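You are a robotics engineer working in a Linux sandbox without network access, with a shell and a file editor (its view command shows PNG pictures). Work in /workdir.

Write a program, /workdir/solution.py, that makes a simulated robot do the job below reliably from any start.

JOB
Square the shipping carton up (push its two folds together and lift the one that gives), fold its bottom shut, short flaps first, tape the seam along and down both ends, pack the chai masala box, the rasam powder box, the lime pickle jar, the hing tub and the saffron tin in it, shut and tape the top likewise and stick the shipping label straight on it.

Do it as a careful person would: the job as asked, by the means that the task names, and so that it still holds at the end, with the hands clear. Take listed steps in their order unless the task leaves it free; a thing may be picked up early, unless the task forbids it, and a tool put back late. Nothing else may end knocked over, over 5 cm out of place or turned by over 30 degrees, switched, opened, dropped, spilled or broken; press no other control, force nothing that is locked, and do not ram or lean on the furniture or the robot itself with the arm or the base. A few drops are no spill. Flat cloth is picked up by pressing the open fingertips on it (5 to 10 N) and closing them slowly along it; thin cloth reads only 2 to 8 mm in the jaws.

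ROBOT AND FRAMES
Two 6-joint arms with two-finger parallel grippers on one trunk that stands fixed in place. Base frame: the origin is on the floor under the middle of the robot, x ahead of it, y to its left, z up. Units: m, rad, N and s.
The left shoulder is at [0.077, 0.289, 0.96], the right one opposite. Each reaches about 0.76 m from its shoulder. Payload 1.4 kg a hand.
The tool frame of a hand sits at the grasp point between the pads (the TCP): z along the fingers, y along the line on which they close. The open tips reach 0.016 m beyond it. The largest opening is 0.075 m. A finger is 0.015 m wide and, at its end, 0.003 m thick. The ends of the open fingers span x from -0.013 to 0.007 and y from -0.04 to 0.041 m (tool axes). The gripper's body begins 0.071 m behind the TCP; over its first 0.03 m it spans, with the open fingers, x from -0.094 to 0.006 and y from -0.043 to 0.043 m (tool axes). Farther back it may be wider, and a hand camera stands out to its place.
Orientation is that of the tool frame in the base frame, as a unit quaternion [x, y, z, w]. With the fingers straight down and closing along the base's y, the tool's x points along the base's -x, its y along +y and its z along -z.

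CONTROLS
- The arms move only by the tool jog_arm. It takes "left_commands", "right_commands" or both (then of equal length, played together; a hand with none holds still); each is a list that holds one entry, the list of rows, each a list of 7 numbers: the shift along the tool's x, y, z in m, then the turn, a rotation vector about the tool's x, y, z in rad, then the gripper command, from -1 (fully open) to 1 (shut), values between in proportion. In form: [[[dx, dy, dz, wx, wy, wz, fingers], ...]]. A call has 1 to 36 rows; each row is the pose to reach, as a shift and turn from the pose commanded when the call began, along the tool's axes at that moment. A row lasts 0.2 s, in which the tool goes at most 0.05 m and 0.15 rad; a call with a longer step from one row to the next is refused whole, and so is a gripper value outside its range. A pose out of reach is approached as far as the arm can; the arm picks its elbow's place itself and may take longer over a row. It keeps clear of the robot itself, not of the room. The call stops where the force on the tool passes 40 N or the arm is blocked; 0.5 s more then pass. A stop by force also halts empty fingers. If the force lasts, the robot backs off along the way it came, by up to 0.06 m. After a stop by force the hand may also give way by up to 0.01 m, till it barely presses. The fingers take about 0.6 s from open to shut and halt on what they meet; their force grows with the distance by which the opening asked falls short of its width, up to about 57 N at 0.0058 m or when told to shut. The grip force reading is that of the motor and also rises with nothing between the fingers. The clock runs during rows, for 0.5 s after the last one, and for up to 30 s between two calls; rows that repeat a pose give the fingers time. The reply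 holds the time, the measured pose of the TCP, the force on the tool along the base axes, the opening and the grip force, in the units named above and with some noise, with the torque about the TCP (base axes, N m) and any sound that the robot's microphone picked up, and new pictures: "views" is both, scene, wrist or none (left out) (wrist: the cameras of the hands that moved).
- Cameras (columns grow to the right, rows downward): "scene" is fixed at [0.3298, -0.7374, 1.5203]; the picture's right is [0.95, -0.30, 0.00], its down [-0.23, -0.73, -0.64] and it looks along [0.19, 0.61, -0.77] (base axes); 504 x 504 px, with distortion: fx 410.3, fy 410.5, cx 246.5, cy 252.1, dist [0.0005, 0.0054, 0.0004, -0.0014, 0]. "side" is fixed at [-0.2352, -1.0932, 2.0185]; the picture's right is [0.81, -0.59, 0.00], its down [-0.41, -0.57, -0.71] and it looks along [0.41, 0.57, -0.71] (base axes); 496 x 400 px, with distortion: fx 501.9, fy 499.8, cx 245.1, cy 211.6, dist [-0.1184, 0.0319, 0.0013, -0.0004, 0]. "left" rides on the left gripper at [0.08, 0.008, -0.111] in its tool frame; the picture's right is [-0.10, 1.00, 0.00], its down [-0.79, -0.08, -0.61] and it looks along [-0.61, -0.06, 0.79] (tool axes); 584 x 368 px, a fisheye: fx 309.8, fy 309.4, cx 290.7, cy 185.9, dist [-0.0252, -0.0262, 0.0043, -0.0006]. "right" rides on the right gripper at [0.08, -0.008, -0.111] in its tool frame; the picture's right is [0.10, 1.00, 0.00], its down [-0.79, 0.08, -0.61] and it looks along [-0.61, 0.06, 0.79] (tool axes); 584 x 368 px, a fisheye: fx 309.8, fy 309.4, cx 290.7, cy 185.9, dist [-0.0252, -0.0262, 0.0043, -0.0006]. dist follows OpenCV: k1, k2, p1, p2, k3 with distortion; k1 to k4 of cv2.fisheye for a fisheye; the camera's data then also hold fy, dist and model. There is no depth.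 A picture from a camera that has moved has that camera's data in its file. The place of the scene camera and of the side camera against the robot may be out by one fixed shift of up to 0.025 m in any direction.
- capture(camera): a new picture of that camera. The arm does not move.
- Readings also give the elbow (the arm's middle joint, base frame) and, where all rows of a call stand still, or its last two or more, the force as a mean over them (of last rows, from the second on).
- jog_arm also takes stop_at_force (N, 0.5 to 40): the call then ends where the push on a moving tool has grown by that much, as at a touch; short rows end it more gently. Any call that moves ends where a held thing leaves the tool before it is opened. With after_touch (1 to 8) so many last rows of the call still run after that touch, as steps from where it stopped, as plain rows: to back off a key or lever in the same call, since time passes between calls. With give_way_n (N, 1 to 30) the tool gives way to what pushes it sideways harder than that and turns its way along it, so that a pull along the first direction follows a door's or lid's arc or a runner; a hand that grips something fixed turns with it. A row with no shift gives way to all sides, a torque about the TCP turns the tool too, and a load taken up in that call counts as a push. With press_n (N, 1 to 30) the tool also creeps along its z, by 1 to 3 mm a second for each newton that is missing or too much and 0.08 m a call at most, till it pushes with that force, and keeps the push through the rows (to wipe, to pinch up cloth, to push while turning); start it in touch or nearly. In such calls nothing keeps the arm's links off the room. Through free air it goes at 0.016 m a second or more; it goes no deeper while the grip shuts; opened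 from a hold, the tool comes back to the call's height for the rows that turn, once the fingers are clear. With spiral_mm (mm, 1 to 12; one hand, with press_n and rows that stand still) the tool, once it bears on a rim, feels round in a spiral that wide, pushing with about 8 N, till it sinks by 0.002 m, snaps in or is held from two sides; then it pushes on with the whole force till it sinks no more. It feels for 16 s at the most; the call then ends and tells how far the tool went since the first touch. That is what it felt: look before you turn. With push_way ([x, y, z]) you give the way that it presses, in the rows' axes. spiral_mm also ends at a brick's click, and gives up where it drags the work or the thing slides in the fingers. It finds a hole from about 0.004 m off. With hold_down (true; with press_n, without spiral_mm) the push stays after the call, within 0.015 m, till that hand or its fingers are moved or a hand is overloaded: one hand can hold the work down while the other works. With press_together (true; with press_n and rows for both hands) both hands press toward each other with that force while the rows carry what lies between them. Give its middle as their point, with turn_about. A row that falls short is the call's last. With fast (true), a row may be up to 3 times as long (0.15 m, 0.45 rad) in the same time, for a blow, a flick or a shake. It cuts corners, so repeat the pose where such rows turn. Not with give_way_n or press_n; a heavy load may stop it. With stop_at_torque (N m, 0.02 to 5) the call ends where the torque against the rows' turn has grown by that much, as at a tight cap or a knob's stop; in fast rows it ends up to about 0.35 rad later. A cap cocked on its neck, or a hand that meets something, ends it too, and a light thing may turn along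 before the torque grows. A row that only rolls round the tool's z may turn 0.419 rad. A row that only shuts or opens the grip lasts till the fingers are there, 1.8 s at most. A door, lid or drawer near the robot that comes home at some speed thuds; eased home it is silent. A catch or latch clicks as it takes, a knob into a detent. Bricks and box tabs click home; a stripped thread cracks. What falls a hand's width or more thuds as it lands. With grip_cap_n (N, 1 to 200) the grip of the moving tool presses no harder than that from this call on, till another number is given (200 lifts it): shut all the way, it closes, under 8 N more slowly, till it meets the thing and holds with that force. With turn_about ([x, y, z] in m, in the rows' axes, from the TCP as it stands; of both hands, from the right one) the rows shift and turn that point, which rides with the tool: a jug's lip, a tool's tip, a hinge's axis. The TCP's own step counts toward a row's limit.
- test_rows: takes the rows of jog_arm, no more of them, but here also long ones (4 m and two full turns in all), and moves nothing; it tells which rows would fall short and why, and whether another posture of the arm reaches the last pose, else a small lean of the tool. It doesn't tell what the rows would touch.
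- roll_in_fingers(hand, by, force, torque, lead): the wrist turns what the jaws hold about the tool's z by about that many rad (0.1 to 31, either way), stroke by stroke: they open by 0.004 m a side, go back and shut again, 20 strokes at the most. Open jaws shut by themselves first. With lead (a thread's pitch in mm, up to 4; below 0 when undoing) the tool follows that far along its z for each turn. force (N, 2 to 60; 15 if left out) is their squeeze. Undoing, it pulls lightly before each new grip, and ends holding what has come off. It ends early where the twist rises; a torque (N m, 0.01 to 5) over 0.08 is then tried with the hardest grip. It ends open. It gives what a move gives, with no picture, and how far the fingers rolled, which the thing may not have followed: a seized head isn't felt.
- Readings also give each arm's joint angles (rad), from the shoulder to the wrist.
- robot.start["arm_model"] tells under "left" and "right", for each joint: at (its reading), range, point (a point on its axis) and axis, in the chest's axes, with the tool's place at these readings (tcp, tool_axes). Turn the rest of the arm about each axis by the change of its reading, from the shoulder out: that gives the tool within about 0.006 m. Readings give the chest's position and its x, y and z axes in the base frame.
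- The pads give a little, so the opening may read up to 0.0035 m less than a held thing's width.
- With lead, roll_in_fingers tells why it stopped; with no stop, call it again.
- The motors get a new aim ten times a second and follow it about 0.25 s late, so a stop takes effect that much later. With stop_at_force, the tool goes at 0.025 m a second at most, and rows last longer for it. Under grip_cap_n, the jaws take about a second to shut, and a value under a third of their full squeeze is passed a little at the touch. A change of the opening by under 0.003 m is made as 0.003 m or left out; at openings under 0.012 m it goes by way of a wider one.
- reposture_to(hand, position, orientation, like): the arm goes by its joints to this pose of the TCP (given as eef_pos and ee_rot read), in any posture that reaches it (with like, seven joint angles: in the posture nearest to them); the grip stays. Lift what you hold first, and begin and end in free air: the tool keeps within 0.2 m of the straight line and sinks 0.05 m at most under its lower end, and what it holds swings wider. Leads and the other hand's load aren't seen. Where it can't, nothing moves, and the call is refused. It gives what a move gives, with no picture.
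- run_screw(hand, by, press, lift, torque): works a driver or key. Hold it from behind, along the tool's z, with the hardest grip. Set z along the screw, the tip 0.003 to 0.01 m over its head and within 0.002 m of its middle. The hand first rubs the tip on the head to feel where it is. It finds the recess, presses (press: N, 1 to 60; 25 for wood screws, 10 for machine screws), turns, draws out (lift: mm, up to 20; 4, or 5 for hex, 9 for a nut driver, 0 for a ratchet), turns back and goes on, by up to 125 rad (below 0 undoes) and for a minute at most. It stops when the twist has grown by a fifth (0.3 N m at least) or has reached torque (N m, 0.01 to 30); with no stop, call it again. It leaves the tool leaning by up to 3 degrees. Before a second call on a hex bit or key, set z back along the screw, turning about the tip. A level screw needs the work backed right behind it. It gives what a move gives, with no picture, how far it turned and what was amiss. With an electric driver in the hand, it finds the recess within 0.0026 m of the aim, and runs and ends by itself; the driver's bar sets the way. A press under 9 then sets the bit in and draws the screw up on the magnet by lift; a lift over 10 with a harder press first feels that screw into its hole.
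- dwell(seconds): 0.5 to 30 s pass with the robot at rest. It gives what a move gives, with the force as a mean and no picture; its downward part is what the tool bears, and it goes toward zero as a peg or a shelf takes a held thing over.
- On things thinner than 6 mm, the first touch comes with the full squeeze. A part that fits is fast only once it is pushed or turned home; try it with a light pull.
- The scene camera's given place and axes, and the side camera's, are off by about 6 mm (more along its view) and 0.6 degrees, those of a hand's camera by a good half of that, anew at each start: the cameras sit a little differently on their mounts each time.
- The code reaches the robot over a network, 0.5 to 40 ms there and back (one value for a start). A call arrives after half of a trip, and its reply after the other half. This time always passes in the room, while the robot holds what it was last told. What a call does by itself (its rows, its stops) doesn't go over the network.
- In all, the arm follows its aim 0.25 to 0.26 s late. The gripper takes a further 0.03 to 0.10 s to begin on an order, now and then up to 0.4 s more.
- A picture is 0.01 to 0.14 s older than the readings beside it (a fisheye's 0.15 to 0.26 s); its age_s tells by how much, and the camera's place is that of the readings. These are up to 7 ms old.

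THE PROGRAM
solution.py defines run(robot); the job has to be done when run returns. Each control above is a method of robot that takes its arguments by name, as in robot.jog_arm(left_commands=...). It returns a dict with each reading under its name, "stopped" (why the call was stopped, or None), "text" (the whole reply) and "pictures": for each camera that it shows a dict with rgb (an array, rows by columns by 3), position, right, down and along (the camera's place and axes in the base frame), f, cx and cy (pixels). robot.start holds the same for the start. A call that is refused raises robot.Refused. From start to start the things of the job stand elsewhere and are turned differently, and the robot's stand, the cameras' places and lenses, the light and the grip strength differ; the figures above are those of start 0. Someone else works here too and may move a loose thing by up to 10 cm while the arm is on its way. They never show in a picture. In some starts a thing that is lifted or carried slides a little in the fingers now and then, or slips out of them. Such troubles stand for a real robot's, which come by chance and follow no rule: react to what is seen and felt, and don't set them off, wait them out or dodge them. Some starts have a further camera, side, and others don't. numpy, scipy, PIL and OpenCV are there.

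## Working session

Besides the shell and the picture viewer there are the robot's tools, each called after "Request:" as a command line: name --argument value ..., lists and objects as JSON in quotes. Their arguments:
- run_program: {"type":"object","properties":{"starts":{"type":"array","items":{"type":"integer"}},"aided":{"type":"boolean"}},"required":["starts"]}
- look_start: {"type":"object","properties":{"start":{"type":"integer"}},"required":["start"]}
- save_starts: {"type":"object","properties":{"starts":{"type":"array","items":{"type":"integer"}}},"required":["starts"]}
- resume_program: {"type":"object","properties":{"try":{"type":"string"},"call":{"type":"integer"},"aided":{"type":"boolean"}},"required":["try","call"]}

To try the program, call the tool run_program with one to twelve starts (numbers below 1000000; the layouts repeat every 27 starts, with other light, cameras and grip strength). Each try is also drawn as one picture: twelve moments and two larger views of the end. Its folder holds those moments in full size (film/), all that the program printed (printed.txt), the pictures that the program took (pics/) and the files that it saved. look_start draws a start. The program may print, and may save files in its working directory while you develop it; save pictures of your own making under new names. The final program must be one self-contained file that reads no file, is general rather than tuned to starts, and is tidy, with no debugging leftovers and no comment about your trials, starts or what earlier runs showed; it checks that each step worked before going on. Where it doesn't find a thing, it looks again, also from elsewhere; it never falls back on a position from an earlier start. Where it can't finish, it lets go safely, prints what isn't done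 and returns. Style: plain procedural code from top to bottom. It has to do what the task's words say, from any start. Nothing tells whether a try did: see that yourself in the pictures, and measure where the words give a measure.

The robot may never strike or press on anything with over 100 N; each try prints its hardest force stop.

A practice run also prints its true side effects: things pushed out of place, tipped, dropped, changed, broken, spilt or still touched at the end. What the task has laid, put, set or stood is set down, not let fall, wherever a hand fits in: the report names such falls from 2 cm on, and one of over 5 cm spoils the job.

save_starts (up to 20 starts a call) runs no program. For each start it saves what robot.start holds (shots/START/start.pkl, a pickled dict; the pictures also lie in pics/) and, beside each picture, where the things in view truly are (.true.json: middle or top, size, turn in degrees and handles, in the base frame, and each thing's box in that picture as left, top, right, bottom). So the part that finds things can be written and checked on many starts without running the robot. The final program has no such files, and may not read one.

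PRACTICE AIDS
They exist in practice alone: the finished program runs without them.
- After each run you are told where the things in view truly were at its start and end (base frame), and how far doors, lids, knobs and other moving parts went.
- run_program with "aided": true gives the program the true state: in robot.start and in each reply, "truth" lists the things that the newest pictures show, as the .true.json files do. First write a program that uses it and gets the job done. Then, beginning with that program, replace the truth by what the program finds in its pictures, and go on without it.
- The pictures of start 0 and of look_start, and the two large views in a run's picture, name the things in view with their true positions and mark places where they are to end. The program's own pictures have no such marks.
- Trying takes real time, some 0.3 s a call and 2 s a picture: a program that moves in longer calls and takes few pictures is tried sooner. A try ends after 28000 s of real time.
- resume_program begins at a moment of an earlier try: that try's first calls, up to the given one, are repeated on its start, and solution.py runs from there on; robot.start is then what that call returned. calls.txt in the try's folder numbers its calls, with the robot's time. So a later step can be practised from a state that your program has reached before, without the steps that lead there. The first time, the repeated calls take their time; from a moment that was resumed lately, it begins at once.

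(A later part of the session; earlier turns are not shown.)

View /workdir/v/a.png

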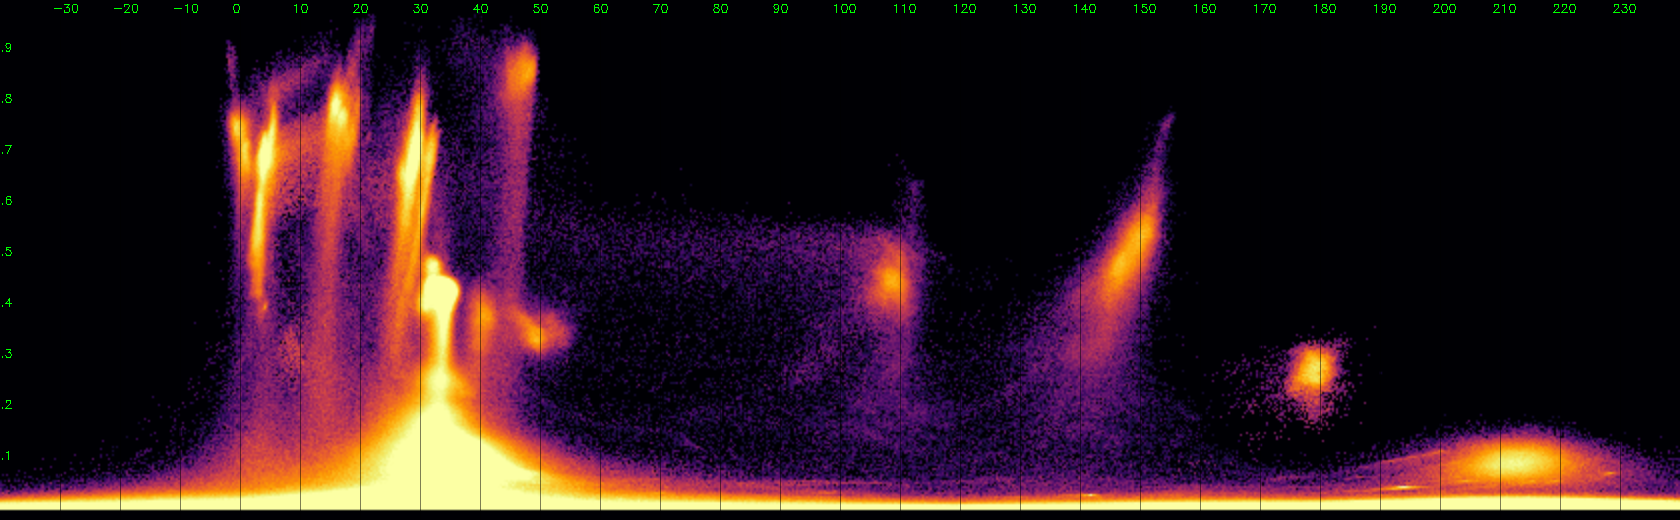

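```bash
cd /workdir; ls; ls dev tools; wc -l dev/*.py tools/*
```

```text
cmd
dev
exp1.py
joints.log
old
pics
runs
shots
solution.py
start0
tools
v
dev:
__pycache__
calib.py
dbg.py
folding.py
geo.py
gunlib.py
motion.py
packing.py
space.py
taping.py
tipping.py
vision.py

tools:
crop.py
design.py
drawballs.py
earsearch.py
errmodel.py
gunsearch.py
jl.py
last.sh
m.py
mont.py
ortho.py
p.sh
pl.sh
plan.py
plan2.py
pnp.py
pr.sh
s1.py
t.py
test_adj.py
test_flat.py
tipsearch.py
up.py
   53 dev/calib.py
   41 dev/dbg.py
  245 dev/folding.py
  134 dev/geo.py
   25 dev/gunlib.py
  265 dev/motion.py
   38 dev/packing.py
  123 dev/space.py
   56 dev/taping.py
   46 dev/tipping.py
  192 dev/vision.py
   10 tools/crop.py
   62 tools/design.py
   17 tools/drawballs.py
   13 tools/earsearch.py
   34 tools/errmodel.py
   36 tools/gunsearch.py
    9 tools/jl.py
    4 tools/last.sh
   21 tools/m.py
   14 tools/mont.py
   12 tools/ortho.py
    2 tools/p.sh
    4 tools/pl.sh
   20 tools/plan.py
   18 tools/plan2.py
   33 tools/pnp.py
    2 tools/pr.sh
   22 tools/s1.py
   27 tools/t.py
   39 tools/test_adj.py
   15 tools/test_flat.py
   20 tools/tipsearch.py
    7 tools/up.py
 1659 total
```

```bash
cd /workdir; cat dev/geo.py dev/motion.py
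```

```text
import math
import numpy as np
import cv2
from scipy.spatial.transform import Rotation as Rot

np.set_printoptions(precision=4, suppress=True, linewidth=160)
X, Y, Z = np.eye(3)
deg = math.radians


def V(*a):
    return np.array(a, float)


def unit(v):
    v = np.asarray(v, float)
    return v / np.linalg.norm(v)


def turned(v):
    return cv2.Rodrigues(np.asarray(v, float))[0]


def rot(axis, angle):
    return turned(unit(axis) * angle)


def rotvec(R):
    return Rot.from_matrix(R).as_rotvec()


def frame(z, y=None, x=None):
    z = unit(z)
    if y is None:
        y = np.cross(z, x)
    y = unit(y - z * (z @ y))
    return np.column_stack([np.cross(y, z), y, z])


DOWN = frame(-Z, Y)
LIM = np.array([[-2.583, 3.019], [-1.535, 2.059], [0.035, 3.054], [-1.535, 1.535], [0.035, 3.106], [-2.059, 2.059]])


def ik(hand, p, R):
    s = 1.0 if hand == 'right' else -1.0
    w = p + R @ V(-0.044, 0, -0.1663) - V(0.06, -0.3 * s, 0.96)
    a = math.atan2(w[1], w[0])
    L = rot(Z, -a) @ R
    yaw = math.asin(max(-1, min(1, L[1, 2])))
    pitch = math.atan2(-L[2, 2], L[0, 2])
    if pitch < -math.pi / 2:
        pitch += 2 * math.pi
    M = (rot(Y, pitch) @ rot(Z, yaw)).T @ L
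    roll = math.atan2(M[2, 1], M[1, 1])
    r = math.hypot(w[0], w[1]) - 0.02 - 0.074 * math.cos(pitch)
    h = w[2] + 0.074 * math.sin(pitch)
    l1, l2, d = 0.264, 0.25224, math.hypot(r, h)
    c = (d * d - l1 * l1 - l2 * l2) / (2 * l1 * l2)
    e = math.acos(max(-1, min(1, c)))
    q2 = math.atan2(r, h) - math.atan2(l2 * math.sin(e), l1 + l2 * math.cos(e))
    q3 = e + 0.24017
    q4 = pitch - q2 - (q3 - math.pi / 2)
    q = V(s * a, q2, q3, q4, math.pi / 2 - s * yaw, s * roll)
    margin = min((q - LIM[:, 0]).min(), (LIM[:, 1] - q).min(), e if c < 1 else (l1 + l2 - d) * 10)
    return q, margin


def fk(hand, q, jac=False):
    s = 1.0 if hand == 'right' else -1.0
    p, R = V(0.06, -0.3 * s, 0.96), np.eye(3)
    pts, axes = [], []
    for off, ax, a in ((V(0, 0, 0), s * Z, q[0]), (V(0.02, 0, 0), Y, q[1]), (V(0, 0, 0.264), Y, q[2] - math.pi / 2),
                       (V(0.245, 0, 0.06), Y, q[3]), (V(0.074, 0, 0), -s * Z, q[4] - math.pi / 2), (V(0, 0, 0), s * X, q[5])):
        p = p + R @ off
        pts.append(p)
        axes.append(R @ ax)
        R = R @ rot(ax, a)
    p, R = p + R @ V(0.1663, 0, -0.044), R @ np.column_stack([-Z, Y, X])
    if jac:
        return p, R, np.hstack([np.cross(axes, p - np.array(pts)), axes]).T, pts
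    return p, R




def cam_of(pic):
    """Camera record: place, axes (columns right, down, along) and lens."""
    A = np.column_stack([pic['right'], pic['down'], pic['along']]).astype(float)
    u, _, vt = np.linalg.svd(A)
    return dict(p=np.array(pic['position'], float), R=u @ vt, f=V(pic['f'], pic.get('fy', pic['f'])), c=V(pic['cx'], pic['cy']),
                k=np.array(pic.get('dist', [0] * 5), float), fish=pic.get('model') == 'fisheye', rgb=pic.get('rgb'))


def project(cam, P):
    Q = (np.asarray(P, float) - cam['p']) @ cam['R']
    k = cam['k']
    if cam['fish']:
        r = np.hypot(Q[..., 0], Q[..., 1]) + 1e-12
        t = np.arctan2(r, Q[..., 2])
        u = np.minimum(t, 1.45) ** 2
        xy = Q[..., :2] * (t * (1 + u * (k[0] + u * (k[1] + u * (k[2] + u * k[3])))) / r)[..., None]
    else:
        w = np.maximum(Q[..., 2], 1e-3)
        x, y = Q[..., 0] / w, Q[..., 1] / w
        u = np.minimum(x * x + y * y, 1.5)
        g = 1 + u * (k[0] + u * (k[1] + u * k[4]))
        xy = np.stack([x * g + 2 * k[2] * x * y + k[3] * (u + 2 * x * x), y * g + k[2] * (u + 2 * y * y) + 2 * k[3] * x * y], -1)
    return xy * cam['f'] + cam['c']


def rays(cam, px):
    xy = (np.asarray(px, float) - cam['c']) / cam['f']
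    k = cam['k']
    if cam['fish']:
        r = np.hypot(xy[..., 0], xy[..., 1]) + 1e-12
        t = r.copy()
        for _ in range(8):
            u = np.minimum(t, 1.45) ** 2
            t = r / (1 + u * (k[0] + u * (k[1] + u * (k[2] + u * k[3]))))
        d = np.concatenate([xy * (np.sin(t) / r)[..., None], np.cos(t)[..., None]], -1)
    else:
        x, y = xy[..., 0], xy[..., 1]
        for _ in range(8):
            u = x * x + y * y
            g = 1 + u * (k[0] + u * (k[1] + u * k[4]))
            x, y = (xy[..., 0] - 2 * k[2] * x * y - k[3] * (u + 2 * x * x)) / g, (xy[..., 1] - k[2] * (u + 2 * y * y) - 2 * k[3] * x * y) / g
        d = np.stack([x, y, np.ones_like(x)], -1)
        d /= np.linalg.norm(d, axis=-1, keepdims=True)
    return d @ cam['R'].T


def on_plane(cam, px, z):
    d = rays(cam, px)
    return cam['p'] + d * ((z - cam['p'][2]) / d[..., 2])[..., None]
from geo import *
import re

HANDS = ('left', 'right')
SLACK = V(0.0063, 0.004, 0.009, 0.014, 0.015, 0.017)
SLACK_BY_LOAD = V(0, 0.019, 0.006, 0.009, 0.018, 0)
STIFF = V(80, 80, 80, 10, 10, 10)
BACKLASH = V(0.003, 0.0015, 0.0005, 0.0015, 0.003, 0.004)
# One arm's unknowns: joint offsets (6), sag (4), shift and turn of its root (6), shift and turn of its camera (6).
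ARM_MEAN = np.r_[np.zeros(6), 0.008, 0.0, 0.012, 0.012, np.zeros(12)]
ARM_SPREAD = np.r_[0.012, 0.015, 0.02, 0.04, 0.04, 0.03, 0.008, 0.015, 0.01, 0.01, [0.008] * 3, [0.01] * 3, [0.003] * 3, [0.007] * 3]


class State:
    pass


G = State()
LOG = open('joints.log', 'a')  # dev


def begin(robot):
    G.robot, G.r, G.n = robot, robot.start, 0
    G.cmd, G.q, G.way, G.bias, G.grip, G.arm, G.load, G.mount, G.fixed, G.cast, G.push, G.point, G.held, G.blocks = ({} for _ in range(14))
    for h in HANDS:
        G.arm[h], G.load[h], G.grip[h], G.way[h] = ARM_MEAN.copy(), None, -1.0, np.zeros(6)
        G.point[h], G.held[h] = Z * 0.016, np.zeros((0, 4))
        cam, (p, R) = cam_of(G.r['pictures'][h]), read_pose(h)
        G.mount[h] = (R.T @ (cam['p'] - p), R.T @ cam['R'])
        resync(h)


def read_pose(h):
    return np.array(G.r[h + '_eef_pos'], float), Rot.from_quat(G.r[h + '_ee_rot']).as_matrix()


def weight(h, q):
    """Rough torques of the arm's own weight on its joints."""
    p, R, J, _ = fk(h, q, True)
    F = -Z * 11.8
    t = J.T @ np.r_[F, np.cross(R @ V(-0.04, 0, -0.12), F)]
    upper, fore = 0.264 * math.sin(q[1]), 0.176 * math.sin(q[1] + q[2] - 0.24)
    return V(0, (t[1] + 19.1 * upper + 12.8 * fore) / 8, (t[2] + 12.8 * fore) / 4, t[3], t[4], 0)


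def unseen(h, q, way, arm):
    """What the joints truly stand beyond their readings: offsets, sag and backlash."""
    return arm[:6] + np.r_[0, arm[6:10], 0] * weight(h, q) - BACKLASH * way


def root(h):
    return V(0.06, 0.3 if h == 'left' else -0.3, 0.96)


def place_of(h, q, arm=None):
    arm = G.arm[h] if arm is None else arm
    p, R = fk(h, q)
    B = turned(arm[13:16])
    return root(h) + B @ (p - root(h)) + arm[10:13], B @ R


def solve(h, p, R):
    B = turned(G.arm[h][13:16])
    return ik(h, root(h) + B.T @ (p - G.arm[h][10:13] - root(h)), B.T @ R)


def joints(h):
    q = ik(h, *read_pose(h))[0]
    return q + unseen(h, q, G.way[h], G.arm[h])


def pose(h):
    return place_of(h, joints(h))


def aim(h):
    return place_of(h, G.q[h])


def resync(h):
    G.cmd[h], G.q[h], G.way[h], G.bias[h], G.push[h] = read_pose(h), joints(h), np.zeros(6), np.zeros(6), np.zeros(3)


def anchor(h):
    """Makes the robot's commanded pose known again: it becomes the measured one."""
    G.r = G.robot.reposture_to(hand=h, position=G.r[h + '_eef_pos'], orientation=G.r[h + '_ee_rot'], like=G.r[h + '_joint angles'])
    G.n += 1
    resync(h)


def eye(h, p, R, arm=None):
    """Place and axes of a hand's camera when the tool stands at p, R."""
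    arm = G.arm[h] if arm is None else arm
    return p + R @ (G.mount[h][0] + arm[16:19]), R @ turned(arm[19:22]) @ G.mount[h][1]


def view(name):
    """The newest picture of a camera, with its calibrated place."""
    cam = cam_of(G.r['pictures'][name])
    if name in HANDS:
        cam['p'], cam['R'] = eye(name, *pose(name))
        cam['q'], cam['way'] = ik(name, *read_pose(name))[0], G.way[name]
    elif name in G.fixed:
        cam['p'], cam['R'] = G.fixed[name]
    cam['name'] = name
    return cam


def lead(h, q, way, push):
    """How far the joints' aims must lead to overcome friction, to bear the load and to push with the fingertips."""
    p, R, J, _ = fk(h, q, True)
    wrench = np.r_[push, np.cross(R @ G.point[h], push)]
    if G.load[h]:
        F = Z * G.load[h][0] * 9.81
        wrench += np.r_[F, np.cross(R @ G.load[h][1], F)]
    torque, own = J.T @ wrench, weight(h, q)
    borne = np.abs(own - torque / V(1, 8, 4, 1, 1, 1))
    return torque / STIFF + (SLACK + SLACK_BY_LOAD * borne) * way - V(0, 0.001, 0.001, 0.002, 0, 0) - V(0, 0.003, 0, 0, 0.01, 0) * own


def between(a, b, t):
    return a[0] + (b[0] - a[0]) * t, a[1] @ turned(rotvec(a[1].T @ b[1]) * t)


def span(a, b, step, turn):
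    return max(1, math.ceil(np.linalg.norm(b[0] - a[0]) / step - 1e-6), math.ceil(np.linalg.norm(rotvec(a[1].T @ b[1])) / turn - 1e-6))


def go(ways, step=0.035, turn=0.12, **kw):
    """ways: {hand: [(p, R[, grip[, push]]), ...]}; the hands pass their way points together."""
    last = {h: (*aim(h), G.grip[h], G.push[h]) for h in ways}
    track = {h: [] for h in ways}
    for i in range(max(len(w) for w in ways.values())):
        nxt = {}
        for h, w in ways.items():
            e = w[min(i, len(w) - 1)]
            nxt[h] = (*e, *last[h][len(e):])
        n = max(span(last[h], nxt[h], step, turn) for h in ways)
        for h in ways:
            for k in range(1, n + 1):
                q, m = solve(h, *between(last[h], nxt[h], k / n))
                if m < 0.03 and k == n:
                    print('   !! reach', h, i, round(m, 3), q.round(2), nxt[h][0])
                track[h].append((q, nxt[h][2], last[h][3] + (nxt[h][3] - last[h][3]) * k / n))
        last = nxt
    return drive(track, **kw)


def drive(track, push=None, **kw):
    """Plays tracks of (joints, grip[, push]), with the aims led by the joints' friction and the sag under load."""
    steps, prev = [], dict(G.cmd)
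    way, q0 = dict(G.way), dict(G.q)
    count = len(next(iter(track.values())))
    for i in range(count):
        now = {}
        for h in track:
            q, g, F = (*track[h][i], G.push[h])[:3]
            if push and h in push:
                F = G.push[h] + (push[h] - G.push[h]) * (i + 1) / count
            way[h] = np.clip(way[h] + (q - q0[h]) / 0.004, -1, 1)
            G.bias[h] = G.bias[h] * np.exp(-np.abs(q - q0[h]) / 0.12 - np.abs(q - q0[h]).max() / 0.5)
            q0[h] = q
            qc = q - unseen(h, q, way[h], G.arm[h]) + G.bias[h] + lead(h, q, way[h], F)
            qc = np.clip(qc, LIM[:, 0] + V(0.01, 0.01, 0.26, 0.01, 0.03, 0.01), LIM[:, 1] - V(0.01, 0.01, 0.01, 0.01, 0.03, 0.01))
            now[h] = (fk(h, qc), g, q, way[h], F)
        n = max(span(prev[h], now[h][0], 0.048, 0.145) for h in track)
        for k in range(1, n + 1):
            steps.append({h: (between(prev[h], now[h][0], k / n), *now[h][1:]) for h in track})
        prev = {h: now[h][0] for h in track}
    views = kw.pop('views', None)
    for i in range(0, len(steps), 36):
        part, args = steps[i:i + 36], {}
        for h in track:
            p0, R0 = G.cmd[h]
            args[h + '_commands'] = [[[*map(float, R0.T @ (s[h][0][0] - p0)), *map(float, rotvec(R0.T @ s[h][0][1])), float(s[h][1])] for s in part]]
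        if views and i + 36 >= len(steps):
            args['views'] = views
        G.r = G.robot.jog_arm(**args, **kw)
        G.n += 1
        short = re.findall(r'(left|right) hand out of reach[^:]*: row (\d+)', G.r['text'])
        for h in track:
            G.cmd[h], G.grip[h], G.q[h], G.way[h], G.push[h] = part[min([len(part)] + [int(n) for _, n in short]) - 1][h]
            LOG.write(repr((G.n, h, G.q[h].tolist(), G.way[h].tolist(), ik(h, *G.cmd[h])[0].tolist(), ik(h, *read_pose(h))[0].tolist(), G.push[h].tolist(), bool(G.load[h]), G.r[h + '_force'])) + '\n'); LOG.flush()  # dev
        if G.r['stopped'] or 'out of reach' in G.r['text']:
            print('   stopped:', G.r['stopped'], [l for l in G.r['text'].split('\n') if 'out of reach' in l])
            if G.r['stopped']:
                for h in HANDS:
                    resync(h)
            else:
                for h, _ in short:
                    anchor(h)
            break
        known = ('stops so far', 't:', 'left_', 'right_', 'chest', 'left joints', 'right joints')
        extra = [l for l in G.r['text'].split('\n') if not l.startswith(known)]
        if extra:
            print('   note', G.n, extra)
    return G.r


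def settle(*hands, tries=2, tol=0.002):
    """Nudges the joints until the readings agree with the aims."""
    for _ in range(tries):
        track = {}
        for h in hands:
            e = G.q[h] - joints(h)
            a, b = aim(h), pose(h)
            if np.linalg.norm(a[0] - b[0]) < tol and np.abs(e).max() < 0.012:
                continue
            big = np.abs(e) > V(0.0015, 0.0015, 0.002, 0.003, 0.004, 0.008)
            same = big & (np.sign(e) == np.sign(G.way[h]))
            G.bias[h] = np.clip(G.bias[h] + np.where(same, e, 0.5 * e * big), -0.05, 0.05)
            G.way[h] = np.where(big & ~same, np.sign(e), G.way[h])
            track[h] = [(G.q[h], G.grip[h])] * 2
        if not track:
            break
        drive(track)


def move(h, p=None, R=None, g=None, **kw):
    a = aim(h)
    return go({h: [(a[0] if p is None else p, a[1] if R is None else R, G.grip[h] if g is None else g)]}, **kw)


def shift(h, d, **kw):
    return move(h, aim(h)[0] + np.asarray(d, float), **kw)


def fingers(h, g, **kw):
    return drive({h: [(G.q[h], g)] * 2}, **kw)


def bear(push, rows=3, **kw):
    """Stays in place while the hands' pushes change to {hand: force}."""
    return drive({h: [(G.q[h], G.grip[h])] * rows for h in push}, push, **kw)


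def snap(name):
    G.n += 1
    G.r = {**G.r, **G.robot.capture(camera=name)}
    return view(name)


def dwell(t):
    G.n += 1
    G.r = G.robot.dwell(seconds=t)


def lean(heading, tilt, roll=0.0):
    """Tool axes: fingers tilted from straight down toward a heading, then rolled (degrees)."""
    return rot(Z, deg(heading)) @ rot(Y, -deg(tilt)) @ DOWN @ rot(Z, deg(roll))


def heading(h, p):
    return math.degrees(math.atan2(p[1] - (0.3 if h == 'left' else -0.3), p[0] - 0.06))


def tip(p, R, *g):
    return (np.asarray(p, float) - R[:, 2] * 0.016, R, *g)


def swing(goals, grip=None, rate=0.11, hold=0, **kw):
    """Goes by the joints to {hand: (p, R)}."""
    end = {h: solve(h, *g[:2])[0] for h, g in goals.items()}
    n = 1 + int(max(np.abs(end[h] - G.q[h]).max() for h in end) / rate)
    return drive({h: [(G.q[h] + (end[h] - G.q[h]) * min(1, i / n), G.grip[h] if grip is None else grip) for i in range(1, n + hold + 1)] for h in end}, **kw)
```

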